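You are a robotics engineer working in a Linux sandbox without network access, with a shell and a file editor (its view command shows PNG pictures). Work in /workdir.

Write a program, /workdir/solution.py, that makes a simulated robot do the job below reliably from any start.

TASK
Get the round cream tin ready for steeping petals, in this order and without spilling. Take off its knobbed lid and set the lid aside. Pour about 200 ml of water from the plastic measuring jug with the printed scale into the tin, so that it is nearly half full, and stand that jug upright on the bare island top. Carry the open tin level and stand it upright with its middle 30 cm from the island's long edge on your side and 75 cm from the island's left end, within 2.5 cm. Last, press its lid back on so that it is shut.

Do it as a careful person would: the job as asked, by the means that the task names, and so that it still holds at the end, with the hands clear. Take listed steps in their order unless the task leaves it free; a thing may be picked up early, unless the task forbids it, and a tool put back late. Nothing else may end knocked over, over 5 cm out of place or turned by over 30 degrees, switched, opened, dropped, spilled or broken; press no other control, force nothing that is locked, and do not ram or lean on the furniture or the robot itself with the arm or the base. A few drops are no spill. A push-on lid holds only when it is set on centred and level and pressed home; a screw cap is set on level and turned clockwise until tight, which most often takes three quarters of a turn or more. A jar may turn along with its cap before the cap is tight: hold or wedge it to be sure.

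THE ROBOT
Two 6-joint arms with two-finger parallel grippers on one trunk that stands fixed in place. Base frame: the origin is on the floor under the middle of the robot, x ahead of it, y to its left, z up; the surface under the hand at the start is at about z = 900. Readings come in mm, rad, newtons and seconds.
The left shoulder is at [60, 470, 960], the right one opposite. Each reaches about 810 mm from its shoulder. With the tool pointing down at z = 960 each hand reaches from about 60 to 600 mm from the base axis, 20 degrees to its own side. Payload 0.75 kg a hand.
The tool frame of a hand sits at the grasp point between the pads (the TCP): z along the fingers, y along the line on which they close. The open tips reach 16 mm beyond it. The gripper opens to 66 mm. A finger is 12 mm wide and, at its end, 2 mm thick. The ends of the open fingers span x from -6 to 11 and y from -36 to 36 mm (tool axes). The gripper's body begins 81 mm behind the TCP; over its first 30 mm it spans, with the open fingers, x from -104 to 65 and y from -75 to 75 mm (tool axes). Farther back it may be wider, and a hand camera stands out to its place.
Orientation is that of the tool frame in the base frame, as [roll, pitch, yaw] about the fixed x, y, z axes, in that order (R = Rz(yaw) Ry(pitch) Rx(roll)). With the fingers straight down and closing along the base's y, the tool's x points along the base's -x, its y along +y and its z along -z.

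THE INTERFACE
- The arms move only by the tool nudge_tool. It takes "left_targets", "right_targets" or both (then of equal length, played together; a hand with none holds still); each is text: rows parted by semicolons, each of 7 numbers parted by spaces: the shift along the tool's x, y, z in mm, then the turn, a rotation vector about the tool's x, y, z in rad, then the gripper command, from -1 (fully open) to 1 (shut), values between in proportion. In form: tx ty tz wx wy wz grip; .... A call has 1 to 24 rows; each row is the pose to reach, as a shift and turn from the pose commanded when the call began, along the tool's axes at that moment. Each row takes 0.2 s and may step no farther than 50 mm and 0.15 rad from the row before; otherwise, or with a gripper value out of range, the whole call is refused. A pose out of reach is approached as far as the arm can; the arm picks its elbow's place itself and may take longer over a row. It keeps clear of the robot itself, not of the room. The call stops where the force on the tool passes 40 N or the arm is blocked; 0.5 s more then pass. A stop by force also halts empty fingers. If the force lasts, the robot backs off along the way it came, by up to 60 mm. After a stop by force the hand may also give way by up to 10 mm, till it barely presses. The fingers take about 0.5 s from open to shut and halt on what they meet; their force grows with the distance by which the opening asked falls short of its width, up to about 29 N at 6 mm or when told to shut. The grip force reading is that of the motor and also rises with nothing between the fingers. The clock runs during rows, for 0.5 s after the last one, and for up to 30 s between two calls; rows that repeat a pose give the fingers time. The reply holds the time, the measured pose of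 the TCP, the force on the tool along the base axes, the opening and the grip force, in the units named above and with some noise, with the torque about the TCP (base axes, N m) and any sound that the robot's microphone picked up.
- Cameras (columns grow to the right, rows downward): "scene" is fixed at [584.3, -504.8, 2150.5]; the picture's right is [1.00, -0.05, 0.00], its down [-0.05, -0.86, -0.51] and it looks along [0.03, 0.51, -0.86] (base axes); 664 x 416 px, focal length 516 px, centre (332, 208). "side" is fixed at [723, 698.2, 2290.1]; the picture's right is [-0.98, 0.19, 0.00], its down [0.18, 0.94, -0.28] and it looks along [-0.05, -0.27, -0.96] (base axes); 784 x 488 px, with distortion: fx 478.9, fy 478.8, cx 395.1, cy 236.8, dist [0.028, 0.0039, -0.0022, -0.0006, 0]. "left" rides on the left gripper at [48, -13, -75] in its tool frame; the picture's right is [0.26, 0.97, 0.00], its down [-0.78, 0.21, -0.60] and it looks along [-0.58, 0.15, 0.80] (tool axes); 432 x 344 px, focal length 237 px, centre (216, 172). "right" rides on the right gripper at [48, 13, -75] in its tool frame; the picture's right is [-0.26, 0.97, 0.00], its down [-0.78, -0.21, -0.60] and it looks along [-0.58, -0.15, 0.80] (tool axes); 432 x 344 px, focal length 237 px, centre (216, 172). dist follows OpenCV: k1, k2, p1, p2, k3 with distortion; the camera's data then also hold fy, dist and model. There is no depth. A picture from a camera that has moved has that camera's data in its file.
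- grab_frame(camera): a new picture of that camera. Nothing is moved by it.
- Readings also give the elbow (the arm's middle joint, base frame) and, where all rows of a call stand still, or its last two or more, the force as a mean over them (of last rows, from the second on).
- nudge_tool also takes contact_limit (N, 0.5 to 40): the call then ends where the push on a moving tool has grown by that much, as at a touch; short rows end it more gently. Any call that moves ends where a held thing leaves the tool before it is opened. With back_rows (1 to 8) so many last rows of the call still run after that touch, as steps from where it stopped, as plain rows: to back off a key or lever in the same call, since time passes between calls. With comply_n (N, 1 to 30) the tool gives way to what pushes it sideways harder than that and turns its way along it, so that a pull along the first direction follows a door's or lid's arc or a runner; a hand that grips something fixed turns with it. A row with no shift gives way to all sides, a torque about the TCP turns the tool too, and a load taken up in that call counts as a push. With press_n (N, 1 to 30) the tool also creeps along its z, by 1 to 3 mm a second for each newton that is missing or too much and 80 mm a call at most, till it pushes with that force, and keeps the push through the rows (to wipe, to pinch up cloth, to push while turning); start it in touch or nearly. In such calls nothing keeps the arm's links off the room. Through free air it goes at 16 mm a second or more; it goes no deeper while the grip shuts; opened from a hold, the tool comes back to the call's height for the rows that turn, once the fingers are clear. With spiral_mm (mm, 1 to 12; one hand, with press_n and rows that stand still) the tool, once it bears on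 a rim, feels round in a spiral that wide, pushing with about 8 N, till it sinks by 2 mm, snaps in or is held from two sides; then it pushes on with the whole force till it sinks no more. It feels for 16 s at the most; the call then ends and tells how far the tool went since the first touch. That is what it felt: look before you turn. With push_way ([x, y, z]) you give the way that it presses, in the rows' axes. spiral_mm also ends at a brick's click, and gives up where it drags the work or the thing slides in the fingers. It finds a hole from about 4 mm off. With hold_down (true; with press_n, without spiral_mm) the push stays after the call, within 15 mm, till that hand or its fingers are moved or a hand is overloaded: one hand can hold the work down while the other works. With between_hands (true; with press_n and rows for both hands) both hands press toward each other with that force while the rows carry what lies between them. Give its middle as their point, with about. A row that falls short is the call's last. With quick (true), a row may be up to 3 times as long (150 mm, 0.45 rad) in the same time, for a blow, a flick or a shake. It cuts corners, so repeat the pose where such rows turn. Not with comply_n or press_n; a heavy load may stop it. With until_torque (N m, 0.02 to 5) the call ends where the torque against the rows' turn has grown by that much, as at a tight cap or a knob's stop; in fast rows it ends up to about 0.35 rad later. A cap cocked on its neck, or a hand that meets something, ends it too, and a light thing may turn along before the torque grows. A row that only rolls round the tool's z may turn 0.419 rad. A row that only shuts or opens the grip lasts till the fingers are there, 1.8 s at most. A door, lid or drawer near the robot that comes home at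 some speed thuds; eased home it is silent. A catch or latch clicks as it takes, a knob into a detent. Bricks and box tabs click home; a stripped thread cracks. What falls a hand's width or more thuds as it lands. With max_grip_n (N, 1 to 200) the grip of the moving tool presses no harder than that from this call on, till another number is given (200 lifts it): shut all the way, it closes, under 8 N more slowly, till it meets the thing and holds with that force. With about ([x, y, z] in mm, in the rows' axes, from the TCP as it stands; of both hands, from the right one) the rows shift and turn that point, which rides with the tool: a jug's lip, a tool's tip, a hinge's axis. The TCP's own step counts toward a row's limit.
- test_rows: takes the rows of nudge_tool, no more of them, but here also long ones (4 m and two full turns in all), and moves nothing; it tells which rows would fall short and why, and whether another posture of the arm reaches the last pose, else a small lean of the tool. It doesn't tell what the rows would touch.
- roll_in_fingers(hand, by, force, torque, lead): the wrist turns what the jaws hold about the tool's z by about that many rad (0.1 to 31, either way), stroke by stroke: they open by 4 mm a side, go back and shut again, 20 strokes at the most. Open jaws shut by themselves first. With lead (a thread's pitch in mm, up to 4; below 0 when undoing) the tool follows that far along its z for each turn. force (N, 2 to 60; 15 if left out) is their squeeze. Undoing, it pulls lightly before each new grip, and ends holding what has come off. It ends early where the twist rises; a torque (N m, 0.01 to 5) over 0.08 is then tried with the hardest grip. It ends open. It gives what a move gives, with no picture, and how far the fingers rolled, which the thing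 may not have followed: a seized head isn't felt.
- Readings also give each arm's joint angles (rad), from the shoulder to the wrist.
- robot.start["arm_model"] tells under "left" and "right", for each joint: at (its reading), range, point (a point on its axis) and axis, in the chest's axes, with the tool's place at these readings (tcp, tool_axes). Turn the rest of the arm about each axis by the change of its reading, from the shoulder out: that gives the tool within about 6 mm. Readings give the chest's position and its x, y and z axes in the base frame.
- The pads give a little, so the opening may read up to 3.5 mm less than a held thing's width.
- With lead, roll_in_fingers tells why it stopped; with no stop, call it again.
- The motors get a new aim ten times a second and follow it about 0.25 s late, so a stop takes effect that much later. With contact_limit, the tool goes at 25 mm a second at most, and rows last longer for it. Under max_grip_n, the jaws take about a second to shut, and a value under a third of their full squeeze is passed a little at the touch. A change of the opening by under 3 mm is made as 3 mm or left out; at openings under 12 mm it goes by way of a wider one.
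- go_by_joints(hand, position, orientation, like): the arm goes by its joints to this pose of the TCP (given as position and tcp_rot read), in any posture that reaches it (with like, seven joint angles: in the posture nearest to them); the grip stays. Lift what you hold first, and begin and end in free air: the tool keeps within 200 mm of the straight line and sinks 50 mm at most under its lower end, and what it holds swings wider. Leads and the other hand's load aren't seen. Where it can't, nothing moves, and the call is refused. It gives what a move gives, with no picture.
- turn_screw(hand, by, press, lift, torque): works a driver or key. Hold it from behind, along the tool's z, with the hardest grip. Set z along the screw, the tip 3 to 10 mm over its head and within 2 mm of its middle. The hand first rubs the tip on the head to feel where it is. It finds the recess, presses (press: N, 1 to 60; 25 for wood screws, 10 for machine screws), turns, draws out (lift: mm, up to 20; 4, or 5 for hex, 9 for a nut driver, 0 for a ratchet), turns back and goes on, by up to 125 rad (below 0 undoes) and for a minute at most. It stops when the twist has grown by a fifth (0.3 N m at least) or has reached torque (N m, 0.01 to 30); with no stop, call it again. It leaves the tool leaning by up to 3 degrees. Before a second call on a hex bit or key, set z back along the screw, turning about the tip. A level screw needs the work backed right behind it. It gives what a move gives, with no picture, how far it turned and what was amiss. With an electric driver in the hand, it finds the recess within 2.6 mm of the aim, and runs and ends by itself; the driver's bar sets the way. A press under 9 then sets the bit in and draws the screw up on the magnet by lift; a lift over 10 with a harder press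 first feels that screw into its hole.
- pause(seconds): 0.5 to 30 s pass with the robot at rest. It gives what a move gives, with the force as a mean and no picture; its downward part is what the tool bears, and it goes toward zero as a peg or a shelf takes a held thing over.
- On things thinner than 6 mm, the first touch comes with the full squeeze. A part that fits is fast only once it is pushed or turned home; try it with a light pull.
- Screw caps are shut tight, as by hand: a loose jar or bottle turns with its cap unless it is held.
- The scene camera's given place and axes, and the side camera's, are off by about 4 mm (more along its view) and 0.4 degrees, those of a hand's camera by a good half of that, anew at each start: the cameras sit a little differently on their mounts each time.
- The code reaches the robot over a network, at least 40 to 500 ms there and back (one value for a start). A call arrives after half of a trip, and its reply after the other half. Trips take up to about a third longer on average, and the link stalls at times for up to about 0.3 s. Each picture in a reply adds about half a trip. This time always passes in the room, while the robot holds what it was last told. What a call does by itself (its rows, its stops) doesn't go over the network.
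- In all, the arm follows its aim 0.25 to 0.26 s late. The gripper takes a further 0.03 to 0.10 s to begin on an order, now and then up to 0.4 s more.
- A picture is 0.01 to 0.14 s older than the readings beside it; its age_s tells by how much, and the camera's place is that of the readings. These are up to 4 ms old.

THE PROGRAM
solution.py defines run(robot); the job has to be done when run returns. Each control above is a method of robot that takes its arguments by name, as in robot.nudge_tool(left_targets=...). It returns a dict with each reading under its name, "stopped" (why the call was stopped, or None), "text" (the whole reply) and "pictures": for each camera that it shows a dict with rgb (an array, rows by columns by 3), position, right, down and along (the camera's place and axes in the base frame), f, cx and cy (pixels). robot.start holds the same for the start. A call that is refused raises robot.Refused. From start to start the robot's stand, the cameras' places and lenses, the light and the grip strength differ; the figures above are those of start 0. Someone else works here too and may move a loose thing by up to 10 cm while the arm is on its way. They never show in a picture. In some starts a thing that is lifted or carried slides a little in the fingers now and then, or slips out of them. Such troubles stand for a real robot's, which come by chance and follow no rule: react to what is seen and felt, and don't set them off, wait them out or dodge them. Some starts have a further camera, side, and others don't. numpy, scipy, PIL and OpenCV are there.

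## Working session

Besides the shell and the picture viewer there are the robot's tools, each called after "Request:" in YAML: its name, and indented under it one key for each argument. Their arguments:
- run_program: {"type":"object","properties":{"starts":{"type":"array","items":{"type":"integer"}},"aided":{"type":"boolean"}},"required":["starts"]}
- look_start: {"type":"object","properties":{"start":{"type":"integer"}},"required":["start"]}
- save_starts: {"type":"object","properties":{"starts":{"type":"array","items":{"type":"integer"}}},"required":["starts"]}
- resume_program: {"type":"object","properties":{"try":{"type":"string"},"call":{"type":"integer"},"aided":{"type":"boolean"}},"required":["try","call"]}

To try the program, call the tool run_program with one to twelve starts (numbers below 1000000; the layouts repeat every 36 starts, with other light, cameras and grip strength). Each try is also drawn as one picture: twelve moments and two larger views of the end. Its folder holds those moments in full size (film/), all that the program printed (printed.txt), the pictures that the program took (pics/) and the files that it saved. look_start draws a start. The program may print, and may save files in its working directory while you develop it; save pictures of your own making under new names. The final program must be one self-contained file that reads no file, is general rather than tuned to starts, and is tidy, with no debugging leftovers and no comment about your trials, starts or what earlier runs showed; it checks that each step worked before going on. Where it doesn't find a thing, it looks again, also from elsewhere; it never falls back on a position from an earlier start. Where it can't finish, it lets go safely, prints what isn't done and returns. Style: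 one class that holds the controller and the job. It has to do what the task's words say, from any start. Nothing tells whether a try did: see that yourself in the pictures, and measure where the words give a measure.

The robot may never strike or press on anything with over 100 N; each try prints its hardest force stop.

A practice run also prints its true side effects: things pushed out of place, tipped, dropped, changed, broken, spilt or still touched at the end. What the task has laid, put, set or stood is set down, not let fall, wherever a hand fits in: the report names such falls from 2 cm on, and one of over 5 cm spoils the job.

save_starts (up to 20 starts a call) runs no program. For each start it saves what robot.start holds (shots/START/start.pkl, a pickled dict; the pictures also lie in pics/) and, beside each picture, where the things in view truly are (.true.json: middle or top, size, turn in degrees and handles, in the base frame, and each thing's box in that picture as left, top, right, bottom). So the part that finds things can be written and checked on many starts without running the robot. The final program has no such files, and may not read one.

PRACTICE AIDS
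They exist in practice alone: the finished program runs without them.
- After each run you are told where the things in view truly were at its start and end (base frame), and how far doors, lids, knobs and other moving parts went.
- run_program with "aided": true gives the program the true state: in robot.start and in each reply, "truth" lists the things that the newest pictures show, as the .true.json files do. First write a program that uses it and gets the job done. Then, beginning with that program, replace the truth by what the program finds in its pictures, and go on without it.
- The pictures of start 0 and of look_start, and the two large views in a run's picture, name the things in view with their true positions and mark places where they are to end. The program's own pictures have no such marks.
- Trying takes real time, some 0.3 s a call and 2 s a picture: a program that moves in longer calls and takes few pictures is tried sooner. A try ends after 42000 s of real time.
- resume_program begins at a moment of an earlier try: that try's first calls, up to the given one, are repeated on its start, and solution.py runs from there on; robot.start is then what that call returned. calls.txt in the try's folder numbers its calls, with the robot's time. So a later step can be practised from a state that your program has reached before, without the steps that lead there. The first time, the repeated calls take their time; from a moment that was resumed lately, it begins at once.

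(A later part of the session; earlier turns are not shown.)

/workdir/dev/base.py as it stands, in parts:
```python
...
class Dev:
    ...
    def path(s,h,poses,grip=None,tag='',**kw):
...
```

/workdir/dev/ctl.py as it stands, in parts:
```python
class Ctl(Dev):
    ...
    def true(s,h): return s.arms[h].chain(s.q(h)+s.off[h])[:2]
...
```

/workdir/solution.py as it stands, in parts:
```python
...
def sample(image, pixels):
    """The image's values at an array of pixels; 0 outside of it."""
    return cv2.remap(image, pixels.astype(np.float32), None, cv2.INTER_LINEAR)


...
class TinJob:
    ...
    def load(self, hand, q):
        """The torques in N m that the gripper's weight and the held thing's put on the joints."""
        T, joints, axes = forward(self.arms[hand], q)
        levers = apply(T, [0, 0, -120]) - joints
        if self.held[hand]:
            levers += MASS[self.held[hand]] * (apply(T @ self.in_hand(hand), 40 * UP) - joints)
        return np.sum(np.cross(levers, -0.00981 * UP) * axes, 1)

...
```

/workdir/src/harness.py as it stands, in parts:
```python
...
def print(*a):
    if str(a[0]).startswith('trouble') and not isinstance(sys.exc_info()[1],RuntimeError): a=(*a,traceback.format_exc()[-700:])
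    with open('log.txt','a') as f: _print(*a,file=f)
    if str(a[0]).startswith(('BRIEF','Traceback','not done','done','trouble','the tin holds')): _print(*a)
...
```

View /workdir/v/pourseq.jpg

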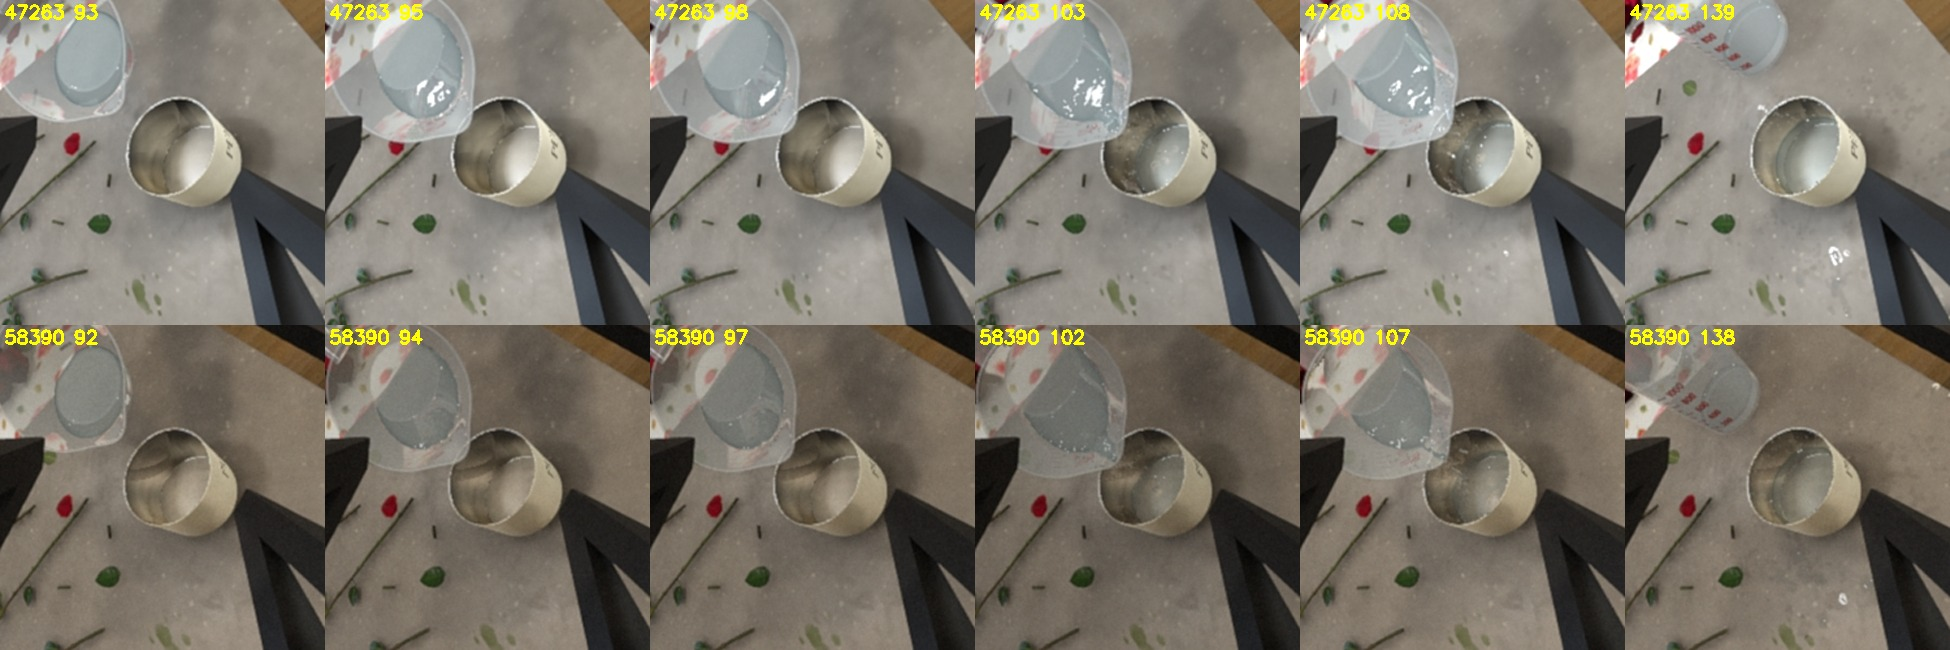

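```bash
cd /workdir && python3 - <<'E'
import json,glob,random
B=[]
for s in range(36):
    f=sorted(glob.glob(f'shots/{s}/**/*scene*.true.json',recursive=True))[0]
    t=json.load(open(f)); t=t if isinstance(t,list) else t.get('things',t)
    if [x for x in t if x['name']=='petal tin'][0]['centre'][1]<0: B.append(s)
print(B); random.seed(7)
print([random.randrange(14000,27000)*36+r for r in (B*2)[:8]]+[random.randrange(14000,27000)*36+r for r in random.sample([r for r in range(36) if r not in B],4)])
E
cmp solution.py final_022.py && echo unchanged
```

```text
[2, 5, 8, 11, 14, 17, 20, 23, 26, 28, 30, 32, 34, 35]
[694982, 592961, 736856, 887915, 532490, 546713, 820064, 559535, 630628, 526131, 554689, 759768]
unchanged
```

Request:
run_program:
  starts: [694982,592961,736856,887915,532490,546713,820064,559535,630628,526131,554689,759768]

```text
start 694982: the program ran to its end; ended at 291 s after 173 calls; force stops 0; side effects: none; picture: runs/023_start694982/film.png
truly, at the start (base frame, mm): petal tin middle [410.0, -30.0, 940.0], turned -90.0 degrees; measuring jug middle [410.0, -265.0, 972.0], turned -90.0 degrees; island top top [710.0, 250.0, 900.0], turned -90.0 degrees; lid middle [410.0, -30.0, 988.0], turned -90.0 degrees; rose middle [420.0, -666.0, 926.0], turned -106.0 degrees; bud vase middle [400.0, 650.0, 975.0], turned -90.0 degrees; short rose middle [468.0, -573.0, 932.0], turned -130.0 degrees; rose petal middle [336.0, -674.0, 903.0], turned -19.0 degrees; rose middle [442.0, -666.0, 925.0], turned -119.0 degrees; rose middle [476.0, -680.0, 942.0], turned -130.0 degrees; rose middle [446.0, -702.0, 920.0], turned -133.0 degrees; stem offcut middle [356.0, -720.0, 902.0], turned 175.0 degrees; gift card middle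 [580.0, 480.0, 900.0], turned -86.0 degrees; rose middle [488.0, -720.0, 929.0], turned -131.0 degrees; rose petal middle [587.0, -548.0, 902.0], turned 149.0 degrees; rose leaf middle [545.0, -283.0, 902.0], turned -61.0 degrees
truly, at the end (base frame, mm): petal tin middle [553.0, 99.0, 940.0], turned -83.0 degrees; measuring jug middle [411.0, -261.0, 972.0], turned -90.0 degrees; island top top [710.0, 250.0, 900.0], turned -90.0 degrees; lid middle [553.0, 99.0, 988.0], turned -72.0 degrees; rose leaf middle [545.0, -283.0, 902.0], turned -61.0 degrees; rose leaf middle [540.0, 237.0, 901.0], turned 76.0 degrees; rose middle [420.0, -666.0, 926.0], turned -106.0 degrees; short rose middle [468.0, -573.0, 932.0], turned -130.0 degrees; rose petal middle [568.0, -184.0, 903.0], turned 19.0 degrees; stem offcut middle [612.0, -322.0, 903.0], turned -124.0 degrees; petal bowl middle [630.0, 280.0, 934.0], turned -90.0 degrees; rose middle [476.0, -680.0, 942.0], turned -130.0 degrees; rose middle [442.0, -666.0, 925.0], turned -119.0 degrees; gift card middle [580.0, 480.0, 900.0], turned -86.0 degrees; stem offcut middle [530.0, -87.0, 903.0], turned 59.0 degrees; bud vase middle [400.0, 650.0, 975.0], turned -90.0 degrees
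truly, parts that move: top left island unit drawer slides from 0 (shut) to 475 (open) mm: 0 at the start, 0 to 0 on the way, 0 at the end
the tin holds about 209 ml
done

start 592961: the program ran to its end; ended at 352 s after 175 calls; force stops 0; side effects: none; picture: runs/023_start592961/film.png
truly, at the start (base frame, mm): petal tin middle [410.0, -30.0, 940.0], turned -90.0 degrees; measuring jug middle [410.0, -265.0, 972.0], turned -90.0 degrees; island top top [710.0, 250.0, 900.0], turned -90.0 degrees; lid middle [410.0, -30.0, 988.0], turned -90.0 degrees; rose leaf middle [540.0, 237.0, 901.0], turned 76.0 degrees; rose petal middle [568.0, -184.0, 903.0], turned 19.0 degrees; rose leaf middle [572.0, -41.0, 901.0], turned -27.0 degrees; rose leaf middle [545.0, -284.0, 902.0], turned -61.0 degrees
truly, at the end (base frame, mm): petal tin middle [554.0, 98.0, 940.0], turned -82.0 degrees; measuring jug middle [410.0, -261.0, 972.0], turned -89.0 degrees; island top top [710.0, 250.0, 900.0], turned -90.0 degrees; lid middle [554.0, 98.0, 988.0], turned -71.0 degrees; rose leaf middle [545.0, -284.0, 902.0], turned -61.0 degrees; rose leaf middle [540.0, 237.0, 901.0], turned 76.0 degrees; rose middle [420.0, -666.0, 926.0], turned -106.0 degrees; short rose middle [468.0, -573.0, 932.0], turned -130.0 degrees; rose petal middle [568.0, -184.0, 903.0], turned 19.0 degrees; stem offcut middle [612.0, -322.0, 903.0], turned -124.0 degrees; petal bowl middle [630.0, 280.0, 934.0], turned -90.0 degrees; rose middle [476.0, -681.0, 942.0], turned -130.0 degrees; rose middle [441.0, -666.0, 925.0], turned -119.0 degrees; stem offcut middle [530.0, -87.0, 903.0], turned 59.0 degrees; gift card middle [580.0, 480.0, 900.0], turned -86.0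 degrees; bud vase middle [400.0, 650.0, 975.0], turned -90.0 degrees
truly, parts that move: kitchen scale tare button slides from 0 (shut) to 2 (open) mm: -0 at the start, -0 to -0 on the way, -0 at the end
the tin holds about 216 ml
done

start 736856: the program ran to its end; ended at 322 s after 170 calls; force stops 0; side effects: none; picture: runs/023_start736856/film.png
truly, at the start (base frame, mm): petal tin middle [410.0, -30.0, 940.0], turned -90.0 degrees; measuring jug middle [410.0, -265.0, 972.0], turned -90.0 degrees; island top top [710.0, 250.0, 900.0], turned -90.0 degrees; lid middle [410.0, -30.0, 988.0], turned -90.0 degrees; rose middle [420.0, -666.0, 926.0], turned -106.0 degrees; short rose middle [468.0, -573.0, 932.0], turned -130.0 degrees; rose petal middle [336.0, -674.0, 903.0], turned -19.0 degrees; rose middle [442.0, -666.0, 925.0], turned -119.0 degrees; rose middle [476.0, -680.0, 942.0], turned -130.0 degrees; rose middle [446.0, -702.0, 920.0], turned -133.0 degrees; stem offcut middle [356.0, -720.0, 902.0], turned 175.0 degrees; rose middle [488.0, -720.0, 929.0], turned -131.0 degrees; rose petal middle [587.0, -548.0, 902.0], turned 149.0 degrees; rose leaf middle [545.0, -283.0, 902.0], turned -61.0 degrees; rose petal middle [612.0, -504.0, 902.0], turned -4.0 degrees; rose middle [505.0, -715.0, 928.0], turned -138.0 degrees
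truly, at the end (base frame, mm): petal tin middle [555.0, 103.0, 940.0], turned -77.0 degrees; measuring jug middle [410.0, -262.0, 972.0], turned -89.0 degrees; island top top [710.0, 250.0, 900.0], turned -90.0 degrees; lid middle [555.0, 103.0, 988.0], turned -70.0 degrees; rose leaf middle [545.0, -283.0, 902.0], turned -61.0 degrees; rose leaf middle [540.0, 237.0, 901.0], turned 76.0 degrees; rose middle [420.0, -666.0, 926.0], turned -106.0 degrees; short rose middle [468.0, -573.0, 932.0], turned -130.0 degrees; petal bowl middle [630.0, 280.0, 934.0], turned -90.0 degrees; rose petal middle [568.0, -184.0, 903.0], turned 19.0 degrees; stem offcut middle [612.0, -322.0, 903.0], turned -124.0 degrees; rose middle [476.0, -680.0, 942.0], turned -130.0 degrees; rose middle [442.0, -666.0, 925.0], turned -119.0 degrees; gift card middle [580.0, 480.0, 900.0], turned -86.0 degrees; bud vase middle [400.0, 650.0, 975.0], turned -90.0 degrees; stem offcut middle [530.0, -87.0, 903.0], turned 59.0 degrees
truly, parts that move: kitchen scale tare button slides from 0 (shut) to 2 (open) mm: -0 at the start, -0 to -0 on the way, -0 at the end; top left island unit drawer slides from 0 (shut) to 475 (open) mm: 0 at the start, 0 to 0 on the way, 0 at the end
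the tin holds about 209 ml
done

start 887915: the program ran to its end; ended at 333 s after 183 calls; force stops 0; side effects: none; picture: runs/023_start887915/film.png
truly, at the start (base frame, mm): petal tin middle [410.0, -30.0, 940.0], turned -90.0 degrees; measuring jug middle [410.0, -265.0, 972.0], turned -90.0 degrees; island top top [710.0, 250.0, 900.0], turned -90.0 degrees; lid middle [410.0, -30.0, 988.0], turned -90.0 degrees; rose leaf middle [540.0, 237.0, 901.0], turned 76.0 degrees; rose petal middle [568.0, -184.0, 903.0], turned 19.0 degrees; rose leaf middle [572.0, -41.0, 901.0], turned -27.0 degrees; rose leaf middle [545.0, -284.0, 902.0], turned -61.0 degrees
truly, at the end (base frame, mm): petal tin middle [552.0, 102.0, 940.0], turned -74.0 degrees; measuring jug middle [400.0, -261.0, 972.0], turned -88.0 degrees; island top top [710.0, 250.0, 900.0], turned -90.0 degrees; lid middle [552.0, 102.0, 988.0], turned -70.0 degrees; rose leaf middle [545.0, -284.0, 902.0], turned -61.0 degrees; rose leaf middle [540.0, 237.0, 901.0], turned 76.0 degrees; rose middle [420.0, -666.0, 926.0], turned -106.0 degrees; short rose middle [468.0, -573.0, 932.0], turned -130.0 degrees; rose petal middle [568.0, -184.0, 903.0], turned 19.0 degrees; petal bowl middle [630.0, 280.0, 934.0], turned -90.0 degrees; stem offcut middle [612.0, -322.0, 903.0], turned -124.0 degrees; rose middle [476.0, -681.0, 942.0], turned -130.0 degrees; rose middle [441.0, -666.0, 925.0], turned -119.0 degrees; gift card middle [580.0, 480.0, 900.0], turned -86.0 degrees; bud vase middle [400.0, 650.0, 975.0], turned -90.0 degrees; stem offcut middle [530.0, -87.0, 903.0], turned 59.0 degrees
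truly, parts that move: kitchen scale tare button slides from 0 (shut) to 2 (open) mm: -0 at the start, -0 to -0 on the way, -0 at the end; top left island unit drawer slides from 0 (shut) to 475 (open) mm: 0 at the start, 0 to 0 on the way, 0 at the end; second left island unit drawer slides from 0 (shut) to 475 (open) mm: 0 at the start, 0 to 0 on the way, 0 at the end
the tin holds about 219 ml
done

start 532490: the program ran to its end; ended at 346 s after 175 calls; force stops 0; side effects: none; picture: runs/023_start532490/film.png
truly, at the start (base frame, mm): petal tin middle [410.0, -30.0, 940.0], turned -90.0 degrees; measuring jug middle [410.0, -265.0, 972.0], turned -90.0 degrees; island top top [710.0, 250.0, 900.0], turned -90.0 degrees; lid middle [410.0, -30.0, 988.0], turned -90.0 degrees; rose middle [420.0, -666.0, 926.0], turned -106.0 degrees; bud vase middle [400.0, 650.0, 975.0], turned -90.0 degrees; short rose middle [468.0, -573.0, 932.0], turned -130.0 degrees; rose petal middle [336.0, -674.0, 903.0], turned -19.0 degrees; rose middle [442.0, -666.0, 925.0], turned -119.0 degrees; rose middle [476.0, -680.0, 942.0], turned -130.0 degrees; rose middle [446.0, -702.0, 920.0], turned -133.0 degrees; gift card middle [580.0, 480.0, 900.0], turned -86.0 degrees; rose middle [488.0, -720.0, 929.0], turned -131.0 degrees; rose petal middle [587.0, -548.0, 902.0], turned 149.0 degrees; rose leaf middle [545.0, -283.0, 902.0], turned -61.0 degrees; rose middle [505.0, -715.0, 928.0], turned -138.0 degrees
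truly, at the end (base frame, mm): petal tin middle [553.0, 100.0, 940.0], turned -81.0 degrees; measuring jug middle [409.0, -261.0, 972.0], turned -89.0 degrees; island top top [710.0, 250.0, 900.0], turned -90.0 degrees; lid middle [553.0, 100.0, 988.0], turned -71.0 degrees; rose leaf middle [545.0, -283.0, 902.0], turned -61.0 degrees; rose middle [420.0, -666.0, 926.0], turned -106.0 degrees; short rose middle [468.0, -573.0, 932.0], turned -130.0 degrees; rose petal middle [568.0, -184.0, 903.0], turned 19.0 degrees; stem offcut middle [612.0, -322.0, 903.0], turned -124.0 degrees; petal bowl middle [630.0, 280.0, 934.0], turned -90.0 degrees; rose middle [476.0, -680.0, 942.0], turned -130.0 degrees; stem offcut middle [530.0, -87.0, 903.0], turned 59.0 degrees; rose middle [442.0, -666.0, 925.0], turned -119.0 degrees; gift card middle [580.0, 480.0, 900.0], turned -86.0 degrees; bud vase middle [400.0, 650.0, 975.0], turned -90.0 degrees; rose petal middle [612.0, -504.0, 902.0], turned -4.0 degrees
truly, parts that move: top left island unit drawer slides from 0 (shut) to 475 (open) mm: 0 at the start, 0 to 0 on the way, 0 at the end
the tin holds about 202 ml
done

start 546713: the program ran to its end; ended at 330 s after 171 calls; force stops 0; side effects: none; picture: runs/023_start546713/film.png
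truly, at the start (base frame, mm): petal tin middle [410.0, -30.0, 940.0], turned -90.0 degrees; measuring jug middle [410.0, -265.0, 972.0], turned -90.0 degrees; island top top [710.0, 250.0, 900.0], turned -90.0 degrees; lid middle [410.0, -30.0, 988.0], turned -90.0 degrees; rose middle [420.0, -666.0, 926.0], turned -106.0 degrees; short rose middle [468.0, -573.0, 932.0], turned -130.0 degrees; rose petal middle [336.0, -674.0, 903.0], turned -19.0 degrees; rose middle [442.0, -666.0, 925.0], turned -119.0 degrees; rose middle [476.0, -680.0, 942.0], turned -130.0 degrees; rose middle [446.0, -702.0, 920.0], turned -133.0 degrees; rose middle [488.0, -720.0, 929.0], turned -131.0 degrees; rose petal middle [587.0, -548.0, 902.0], turned 149.0 degrees; rose leaf middle [545.0, -283.0, 902.0], turned -61.0 degrees; rose middle [505.0, -715.0, 928.0], turned -138.0 degrees; rose petal middle [612.0, -504.0, 902.0], turned -4.0 degrees; rose leaf middle [540.0, 237.0, 901.0], turned 76.0 degrees
truly, at the end (base frame, mm): petal tin middle [554.0, 102.0, 940.0], turned -82.0 degrees; measuring jug middle [410.0, -262.0, 972.0], turned -89.0 degrees; island top top [710.0, 250.0, 900.0], turned -90.0 degrees; lid middle [554.0, 102.0, 988.0], turned -68.0 degrees; rose leaf middle [545.0, -283.0, 902.0], turned -61.0 degrees; rose leaf middle [540.0, 237.0, 901.0], turned 76.0 degrees; rose middle [420.0, -666.0, 926.0], turned -106.0 degrees; short rose middle [468.0, -573.0, 932.0], turned -130.0 degrees; rose petal middle [568.0, -184.0, 903.0], turned 19.0 degrees; stem offcut middle [612.0, -322.0, 903.0], turned -124.0 degrees; petal bowl middle [630.0, 280.0, 934.0], turned -90.0 degrees; rose middle [476.0, -680.0, 942.0], turned -130.0 degrees; rose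 middle [442.0, -666.0, 925.0], turned -119.0 degrees; gift card middle [580.0, 480.0, 900.0], turned -86.0 degrees; stem offcut middle [530.0, -87.0, 903.0], turned 59.0 degrees; bud vase middle [400.0, 650.0, 975.0], turned -90.0 degrees
truly, parts that move: kitchen scale tare button slides from 0 (shut) to 2 (open) mm: -0 at the start, -0 to -0 on the way, -0 at the end; top left island unit drawer slides from 0 (shut) to 475 (open) mm: 0 at the start, 0 to 0 on the way, 0 at the end
the tin holds about 205 ml
done

start 820064: the program ran to its end; ended at 290 s after 171 calls; force stops 0; side effects: none; picture: runs/023_start820064/film.png
truly, at the start (base frame, mm): petal tin middle [410.0, -30.0, 940.0], turned -90.0 degrees; measuring jug middle [410.0, -265.0, 972.0], turned -90.0 degrees; island top top [710.0, 250.0, 900.0], turned -90.0 degrees; lid middle [410.0, -30.0, 988.0], turned -90.0 degrees; rose middle [420.0, -666.0, 926.0], turned -106.0 degrees; short rose middle [468.0, -573.0, 932.0], turned -130.0 degrees; rose petal middle [336.0, -674.0, 903.0], turned -19.0 degrees; rose middle [442.0, -666.0, 925.0], turned -119.0 degrees; rose middle [476.0, -680.0, 942.0], turned -130.0 degrees; rose middle [446.0, -702.0, 920.0], turned -133.0 degrees; stem offcut middle [356.0, -720.0, 902.0], turned 175.0 degrees; rose middle [488.0, -720.0, 929.0], turned -131.0 degrees; rose petal middle [587.0, -548.0, 902.0], turned 149.0 degrees; rose leaf middle [545.0, -283.0, 902.0], turned -61.0 degrees; rose petal middle [612.0, -504.0, 902.0], turned -4.0 degrees; rose middle [505.0, -715.0, 928.0], turned -138.0 degrees
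truly, at the end (base frame, mm): petal tin middle [554.0, 101.0, 940.0], turned -79.0 degrees; measuring jug middle [411.0, -263.0, 972.0], turned -91.0 degrees; island top top [710.0, 250.0, 900.0], turned -90.0 degrees; lid middle [554.0, 101.0, 988.0], turned -71.0 degrees; rose leaf middle [545.0, -283.0, 902.0], turned -61.0 degrees; rose leaf middle [540.0, 237.0, 901.0], turned 76.0 degrees; rose middle [420.0, -666.0, 926.0], turned -106.0 degrees; short rose middle [468.0, -573.0, 932.0], turned -130.0 degrees; rose petal middle [568.0, -184.0, 903.0], turned 19.0 degrees; petal bowl middle [630.0, 280.0, 934.0], turned -90.0 degrees; stem offcut middle [612.0, -322.0, 903.0], turned -124.0 degrees; rose middle [476.0, -680.0, 942.0], turned -130.0 degrees; rose middle [442.0, -666.0, 925.0], turned -119.0 degrees; gift card middle [580.0, 480.0, 900.0], turned -86.0 degrees; bud vase middle [400.0, 650.0, 975.0], turned -90.0 degrees; stem offcut middle [530.0, -87.0, 903.0], turned 59.0 degrees
truly, parts that move: kitchen scale tare button slides from 0 (shut) to 2 (open) mm: -0 at the start, -0 to -0 on the way, -0 at the end; top left island unit drawer slides from 0 (shut) to 475 (open) mm: 0 at the start, 0 to 0 on the way, 0 at the end
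the tin holds about 216 ml
done

start 559535: the program ran to its end; ended at 331 s after 169 calls; force stops 0; side effects: none; picture: runs/023_start559535/film.png
truly, at the start (base frame, mm): petal tin middle [410.0, -30.0, 940.0], turned -90.0 degrees; measuring jug middle [410.0, -265.0, 972.0], turned -90.0 degrees; island top top [710.0, 250.0, 900.0], turned -90.0 degrees; lid middle [410.0, -30.0, 988.0], turned -90.0 degrees; rose leaf middle [540.0, 237.0, 901.0], turned 76.0 degrees; rose petal middle [568.0, -184.0, 903.0], turned 19.0 degrees; rose leaf middle [572.0, -41.0, 901.0], turned -27.0 degrees; rose leaf middle [545.0, -284.0, 902.0], turned -61.0 degrees
truly, at the end (base frame, mm): petal tin middle [554.0, 98.0, 940.0], turned -83.0 degrees; measuring jug middle [412.0, -262.0, 972.0], turned -89.0 degrees; island top top [710.0, 250.0, 900.0], turned -90.0 degrees; lid middle [554.0, 98.0, 988.0], turned -70.0 degrees; rose leaf middle [545.0, -284.0, 902.0], turned -61.0 degrees; rose middle [420.0, -666.0, 926.0], turned -106.0 degrees; short rose middle [468.0, -573.0, 932.0], turned -130.0 degrees; rose petal middle [568.0, -184.0, 903.0], turned 19.0 degrees; stem offcut middle [612.0, -322.0, 903.0], turned -124.0 degrees; petal bowl middle [630.0, 280.0, 934.0], turned -90.0 degrees; rose middle [476.0, -681.0, 942.0], turned -130.0 degrees; rose middle [441.0, -666.0, 925.0], turned -119.0 degrees; gift card middle [580.0, 480.0, 900.0], turned -86.0 degrees; bud vase middle [400.0, 650.0, 975.0], turned -90.0 degrees; stem offcut middle [530.0, -87.0, 903.0], turned 59.0 degrees; rose petal middle [612.0, -504.0, 902.0], turned -4.0 degrees
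the tin holds about 209 ml
done

start 630628: the program ran to its end; ended at 311 s after 180 calls; force stops 0; side effects: none; picture: runs/023_start630628/film.png
truly, at the start (base frame, mm): petal tin middle [410.0, 70.0, 940.0], turned -90.0 degrees; measuring jug middle [410.0, -165.0, 972.0], turned -90.0 degrees; island top top [710.0, 350.0, 900.0], turned -90.0 degrees; lid middle [410.0, 70.0, 988.0], turned -90.0 degrees; rose petal middle [336.0, -574.0, 903.0], turned -19.0 degrees; rose middle [420.0, -566.0, 926.0], turned -106.0 degrees; stem offcut middle [356.0, -620.0, 902.0], turned 175.0 degrees; short rose middle [468.0, -473.0, 932.0], turned -130.0 degrees; rose middle [442.0, -566.0, 925.0], turned -119.0 degrees; rose middle [476.0, -580.0, 942.0], turned -130.0 degrees; rose middle [446.0, -602.0, 920.0], turned -133.0 degrees; rose middle [488.0, -620.0, 929.0], turned -131.0 degrees; rose leaf middle [444.0, -689.0, 902.0], turned -101.0 degrees; rose leaf middle [490.0, -658.0, 902.0], turned 96.0 degrees; rose middle [505.0, -615.0, 928.0], turned -138.0 degrees; rose petal middle [587.0, -448.0, 902.0], turned 149.0 degrees
truly, at the end (base frame, mm): petal tin middle [554.0, 200.0, 940.0], turned -61.0 degrees; measuring jug middle [410.0, -163.0, 972.0], turned -90.0 degrees; island top top [710.0, 350.0, 900.0], turned -90.0 degrees; lid middle [554.0, 200.0, 988.0], turned -69.0 degrees; rose middle [420.0, -566.0, 926.0], turned -106.0 degrees; short rose middle [468.0, -473.0, 932.0], turned -130.0 degrees; rose middle [476.0, -580.0, 942.0], turned -130.0 degrees; rose middle [442.0, -566.0, 925.0], turned -119.0 degrees; rose leaf middle [540.0, 337.0, 901.0], turned 76.0 degrees; rose leaf middle [545.0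, -183.0, 902.0], turned -61.0 degrees; rose middle [446.0, -602.0, 920.0], turned -133.0 degrees; petal bowl middle [630.0, 380.0, 934.0], turned -90.0 degrees; rose petal middle [587.0, -448.0, 902.0], turned 149.0 degrees; rose middle [488.0, -620.0, 929.0], turned -131.0 degrees; rose petal middle [612.0, -404.0, 902.0], turned -4.0 degrees; stem offcut middle [612.0, -222.0, 903.0], turned -124.0 degrees
truly, parts that move: kitchen scale tare button slides from 0 (shut) to 2 (open) mm: -0 at the start, -0 to -0 on the way, -0 at the end; top left island unit drawer slides from 0 (shut) to 475 (open) mm: 0 at the start, 0 to 0 on the way, 0 at the end
the tin holds about 205 ml
done

start 526131: the program ran to its end; ended at 372 s after 174 calls; force stops 0; side effects: none; picture: runs/023_start526131/film.png
truly, at the start (base frame, mm): petal tin middle [410.0, 70.0, 940.0], turned -90.0 degrees; measuring jug middle [410.0, -165.0, 972.0], turned -90.0 degrees; island top top [710.0, 350.0, 900.0], turned -90.0 degrees; lid middle [410.0, 70.0, 988.0], turned -90.0 degrees; rose petal middle [336.0, -574.0, 903.0], turned -19.0 degrees; rose middle [420.0, -566.0, 926.0], turned -106.0 degrees; stem offcut middle [356.0, -620.0, 902.0], turned 175.0 degrees; short rose middle [468.0, -473.0, 932.0], turned -130.0 degrees; rose middle [442.0, -566.0, 925.0], turned -119.0 degrees; rose middle [476.0, -580.0, 942.0], turned -130.0 degrees; rose middle [446.0, -602.0, 920.0], turned -133.0 degrees; rose middle [488.0, -620.0, 929.0], turned -131.0 degrees; rose leaf middle [444.0, -689.0, 902.0], turned -101.0 degrees; rose leaf middle [490.0, -658.0, 902.0], turned 96.0 degrees; rose middle [505.0, -615.0, 928.0], turned -138.0 degrees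; rose leaf middle [547.0, -622.0, 901.0], turned -46.0 degrees
truly, at the end (base frame, mm): petal tin middle [559.0, 205.0, 940.0], turned -79.0 degrees; measuring jug middle [408.0, -162.0, 972.0], turned -90.0 degrees; island top top [710.0, 350.0, 900.0], turned -90.0 degrees; lid middle [559.0, 205.0, 988.0], turned -70.0 degrees; rose middle [420.0, -566.0, 926.0], turned -106.0 degrees; short rose middle [468.0, -473.0, 932.0], turned -130.0 degrees; rose middle [476.0, -580.0, 942.0], turned -130.0 degrees; rose middle [442.0, -566.0, 925.0], turned -119.0 degrees; rose leaf middle [540.0, 337.0, 901.0], turned 76.0 degrees; rose leaf middle [545.0, -183.0, 902.0], turned -61.0 degrees; rose middle [446.0, -602.0, 920.0], turned -133.0 degrees; petal bowl middle [630.0, 380.0, 934.0], turned -90.0 degrees; rose petal middle [587.0, -448.0, 902.0], turned 149.0 degrees; rose middle [488.0, -620.0, 929.0], turned -131.0 degrees; rose petal middle [612.0, -404.0, 902.0], turned -4.0 degrees; stem offcut middle [612.0, -222.0, 903.0], turned -124.0 degrees
truly, parts that move: kitchen scale tare button slides from 0 (shut) to 2 (open) mm: -0 at the start, -0 to -0 on the way, -0 at the end; top left island unit drawer slides from 0 (shut) to 475 (open) mm: 0 at the start, 0 to 0 on the way, 0 at the end
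the tin holds about 216 ml
done

start 554689: the program ran to its end; ended at 314 s after 167 calls; force stops 0; side effects: none; picture: runs/023_start554689/film.png
truly, at the start (base frame, mm): petal tin middle [410.0, 70.0, 940.0], turned -90.0 degrees; measuring jug middle [410.0, -165.0, 972.0], turned -90.0 degrees; island top top [710.0, 350.0, 900.0], turned -90.0 degrees; lid middle [410.0, 70.0, 988.0], turned -90.0 degrees; rose petal middle [336.0, -574.0, 903.0], turned -19.0 degrees; rose middle [420.0, -566.0, 926.0], turned -106.0 degrees; stem offcut middle [356.0, -620.0, 902.0], turned 175.0 degrees; short rose middle [468.0, -473.0, 932.0], turned -130.0 degrees; rose middle [442.0, -566.0, 925.0], turned -119.0 degrees; rose middle [476.0, -580.0, 942.0], turned -130.0 degrees; rose middle [446.0, -602.0, 920.0], turned -133.0 degrees; rose middle [488.0, -620.0, 929.0], turned -131.0 degrees; rose leaf middle [444.0, -689.0, 902.0], turned -101.0 degrees; rose leaf middle [490.0, -658.0, 902.0], turned 96.0 degrees; rose middle [505.0, -615.0, 928.0], turned -138.0 degrees; rose petal middle [587.0, -448.0, 902.0], turned 149.0 degrees
truly, at the end (base frame, mm): petal tin middle [554.0, 204.0, 940.0], turned -77.0 degrees; measuring jug middle [411.0, -160.0, 972.0], turned -89.0 degrees; island top top [710.0, 350.0, 900.0], turned -90.0 degrees; lid middle [554.0, 204.0, 988.0], turned -70.0 degrees; rose middle [420.0, -566.0, 926.0], turned -106.0 degrees; short rose middle [468.0, -473.0, 932.0], turned -130.0 degrees; rose middle [476.0, -580.0, 942.0], turned -130.0 degrees; rose middle [442.0, -566.0, 925.0], turned -119.0 degrees; rose leaf middle [540.0, 337.0, 901.0], turned 76.0 degrees; rose middle [446.0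, -602.0, 920.0], turned -133.0 degrees; rose leaf middle [545.0, -183.0, 902.0], turned -61.0 degrees; petal bowl middle [630.0, 380.0, 934.0], turned -90.0 degrees; rose petal middle [587.0, -448.0, 902.0], turned 149.0 degrees; rose middle [488.0, -620.0, 929.0], turned -131.0 degrees; rose petal middle [612.0, -404.0, 902.0], turned -4.0 degrees; stem offcut middle [612.0, -222.0, 903.0], turned -124.0 degrees
truly, parts that move: kitchen scale tare button slides from 0 (shut) to 2 (open) mm: -0 at the start, -0 to -0 on the way, -0 at the end
the tin holds about 205 ml
done

start 759768: the program ran to its end; ended at 315 s after 190 calls; force stops 0; side effects: none; picture: runs/023_start759768/film.png
truly, at the start (base frame, mm): petal tin middle [410.0, 70.0, 940.0], turned -90.0 degrees; measuring jug middle [410.0, -165.0, 972.0], turned -90.0 degrees; island top top [710.0, 350.0, 900.0], turned -90.0 degrees; lid middle [410.0, 70.0, 988.0], turned -90.0 degrees; rose petal middle [336.0, -574.0, 903.0], turned -19.0 degrees; rose middle [420.0, -566.0, 926.0], turned -106.0 degrees; stem offcut middle [356.0, -620.0, 902.0], turned 175.0 degrees; short rose middle [468.0, -473.0, 932.0], turned -130.0 degrees; rose middle [442.0, -566.0, 925.0], turned -119.0 degrees; rose middle [476.0, -580.0, 942.0], turned -130.0 degrees; rose middle [446.0, -602.0, 920.0], turned -133.0 degrees; rose middle [488.0, -620.0, 929.0], turned -131.0 degrees; rose leaf middle [490.0, -658.0, 902.0], turned 96.0 degrees; rose middle [505.0, -615.0, 928.0], turned -138.0 degrees; rose leaf middle [547.0, -622.0, 901.0], turned -46.0 degrees; rose leaf middle [569.0, -610.0, 901.0], turned -23.0 degrees
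truly, at the end (base frame, mm): petal tin middle [555.0, 209.0, 940.0], turned -86.0 degrees; measuring jug middle [410.0, -162.0, 972.0], turned -90.0 degrees; island top top [710.0, 350.0, 900.0], turned -90.0 degrees; lid middle [555.0, 209.0, 988.0], turned -66.0 degrees; rose middle [420.0, -566.0, 926.0], turned -106.0 degrees; short rose middle [468.0, -473.0, 932.0], turned -130.0 degrees; rose middle [476.0, -580.0, 942.0], turned -130.0 degrees; rose middle [442.0, -566.0, 925.0], turned -119.0 degrees; rose leaf middle [540.0, 337.0, 901.0], turned 76.0 degrees; rose leaf middle [545.0, -183.0, 902.0], turned -61.0 degrees; rose middle [446.0, -602.0, 920.0], turned -133.0 degrees; rose petal middle [587.0, -448.0, 902.0], turned 149.0 degrees; rose middle [488.0, -620.0, 929.0], turned -131.0 degrees; rose petal middle [612.0, -404.0, 902.0], turned -4.0 degrees; stem offcut middle [612.0, -222.0, 903.0], turned -124.0 degrees; petal bowl middle [630.0, 380.0, 934.0], turned -90.0 degrees
truly, parts that move: kitchen scale tare button slides from 0 (shut) to 2 (open) mm: -0 at the start, -0 to -0 on the way, -0 at the end; top left island unit drawer slides from 0 (shut) to 475 (open) mm: 0 at the start, 0 to 0 on the way, 0 at the end
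the tin holds about 202 ml
trouble: the tin slipped out of the fingers
done
```

```bash
cd /workdir && cmp solution.py final_022.py && cmp solution.py runs/023_start759768/solution.py && echo "final file unchanged" && python3 - <<'E'
import cv2,numpy as np,glob,os
ims=[]
for d in sorted(glob.glob('runs/023_start*')):
    P=sorted(glob.glob(d+'/pics/*.png')); N=[os.path.basename(p) for p in P]
    k=[i for i,n in enumerate(N) if n.endswith('scene.png')][-1]+2   # the look at the tin after it has been stood on its place
    a=cv2.imread(P[k]); h,w=a.shape[:2]; a=cv2.resize(a[20:240,100:320],(260,260),interpolation=cv2.INTER_CUBIC)
    b=cv2.resize(cv2.imread(P[-1])[10:270,86:346],(260,260))
    im=np.hstack([a,b]); cv2.putText(im,d.split('start')[1],(4,18),0,.6,(0,255,255),2); ims.append(im)
cv2.imwrite('v/end023.jpg',np.vstack([np.hstack(ims[i:i+3]) for i in range(0,12,3)]),[1,90])
E
```

```text
final file unchanged
```

View /workdir/v/end023.jpg

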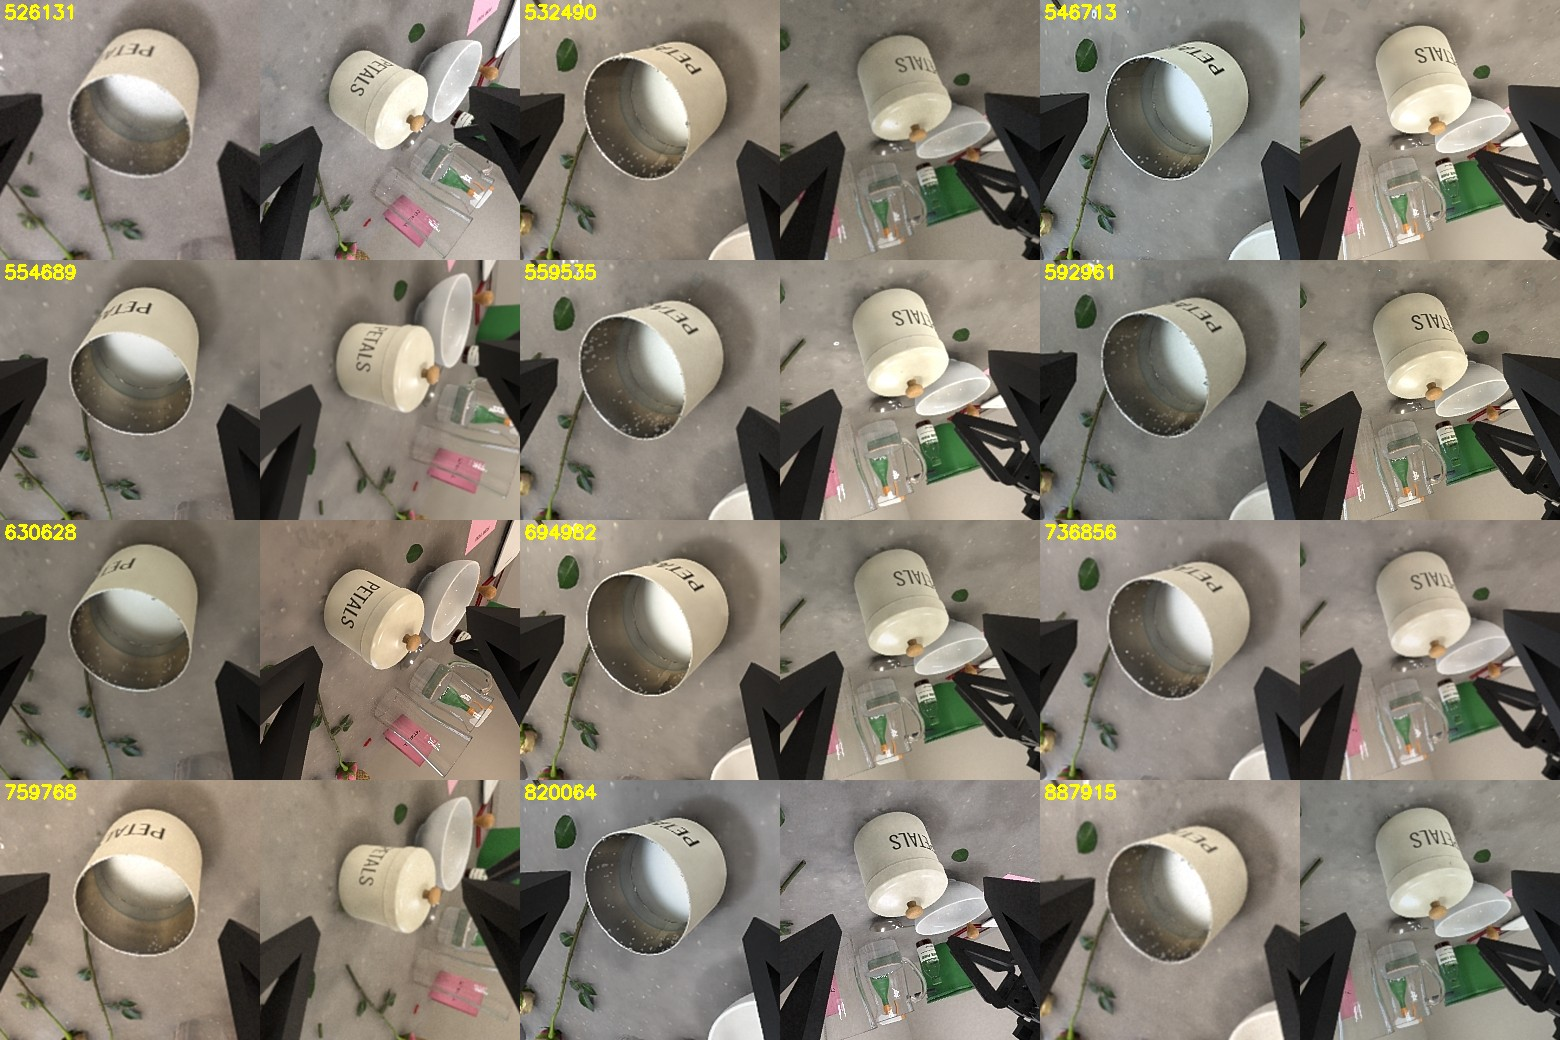

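```bash
cd /workdir && cmp solution.py final_022.py && echo identical && python3 -c "import ast;ast.parse(open('solution.py').read());print('parses')" && wc -l solution.py && grep -nE "open\(|pickle|truth|imwrite|imread|np\.(save|load)" solution.py
```

```text
identical
parses
1374 solution.py
```

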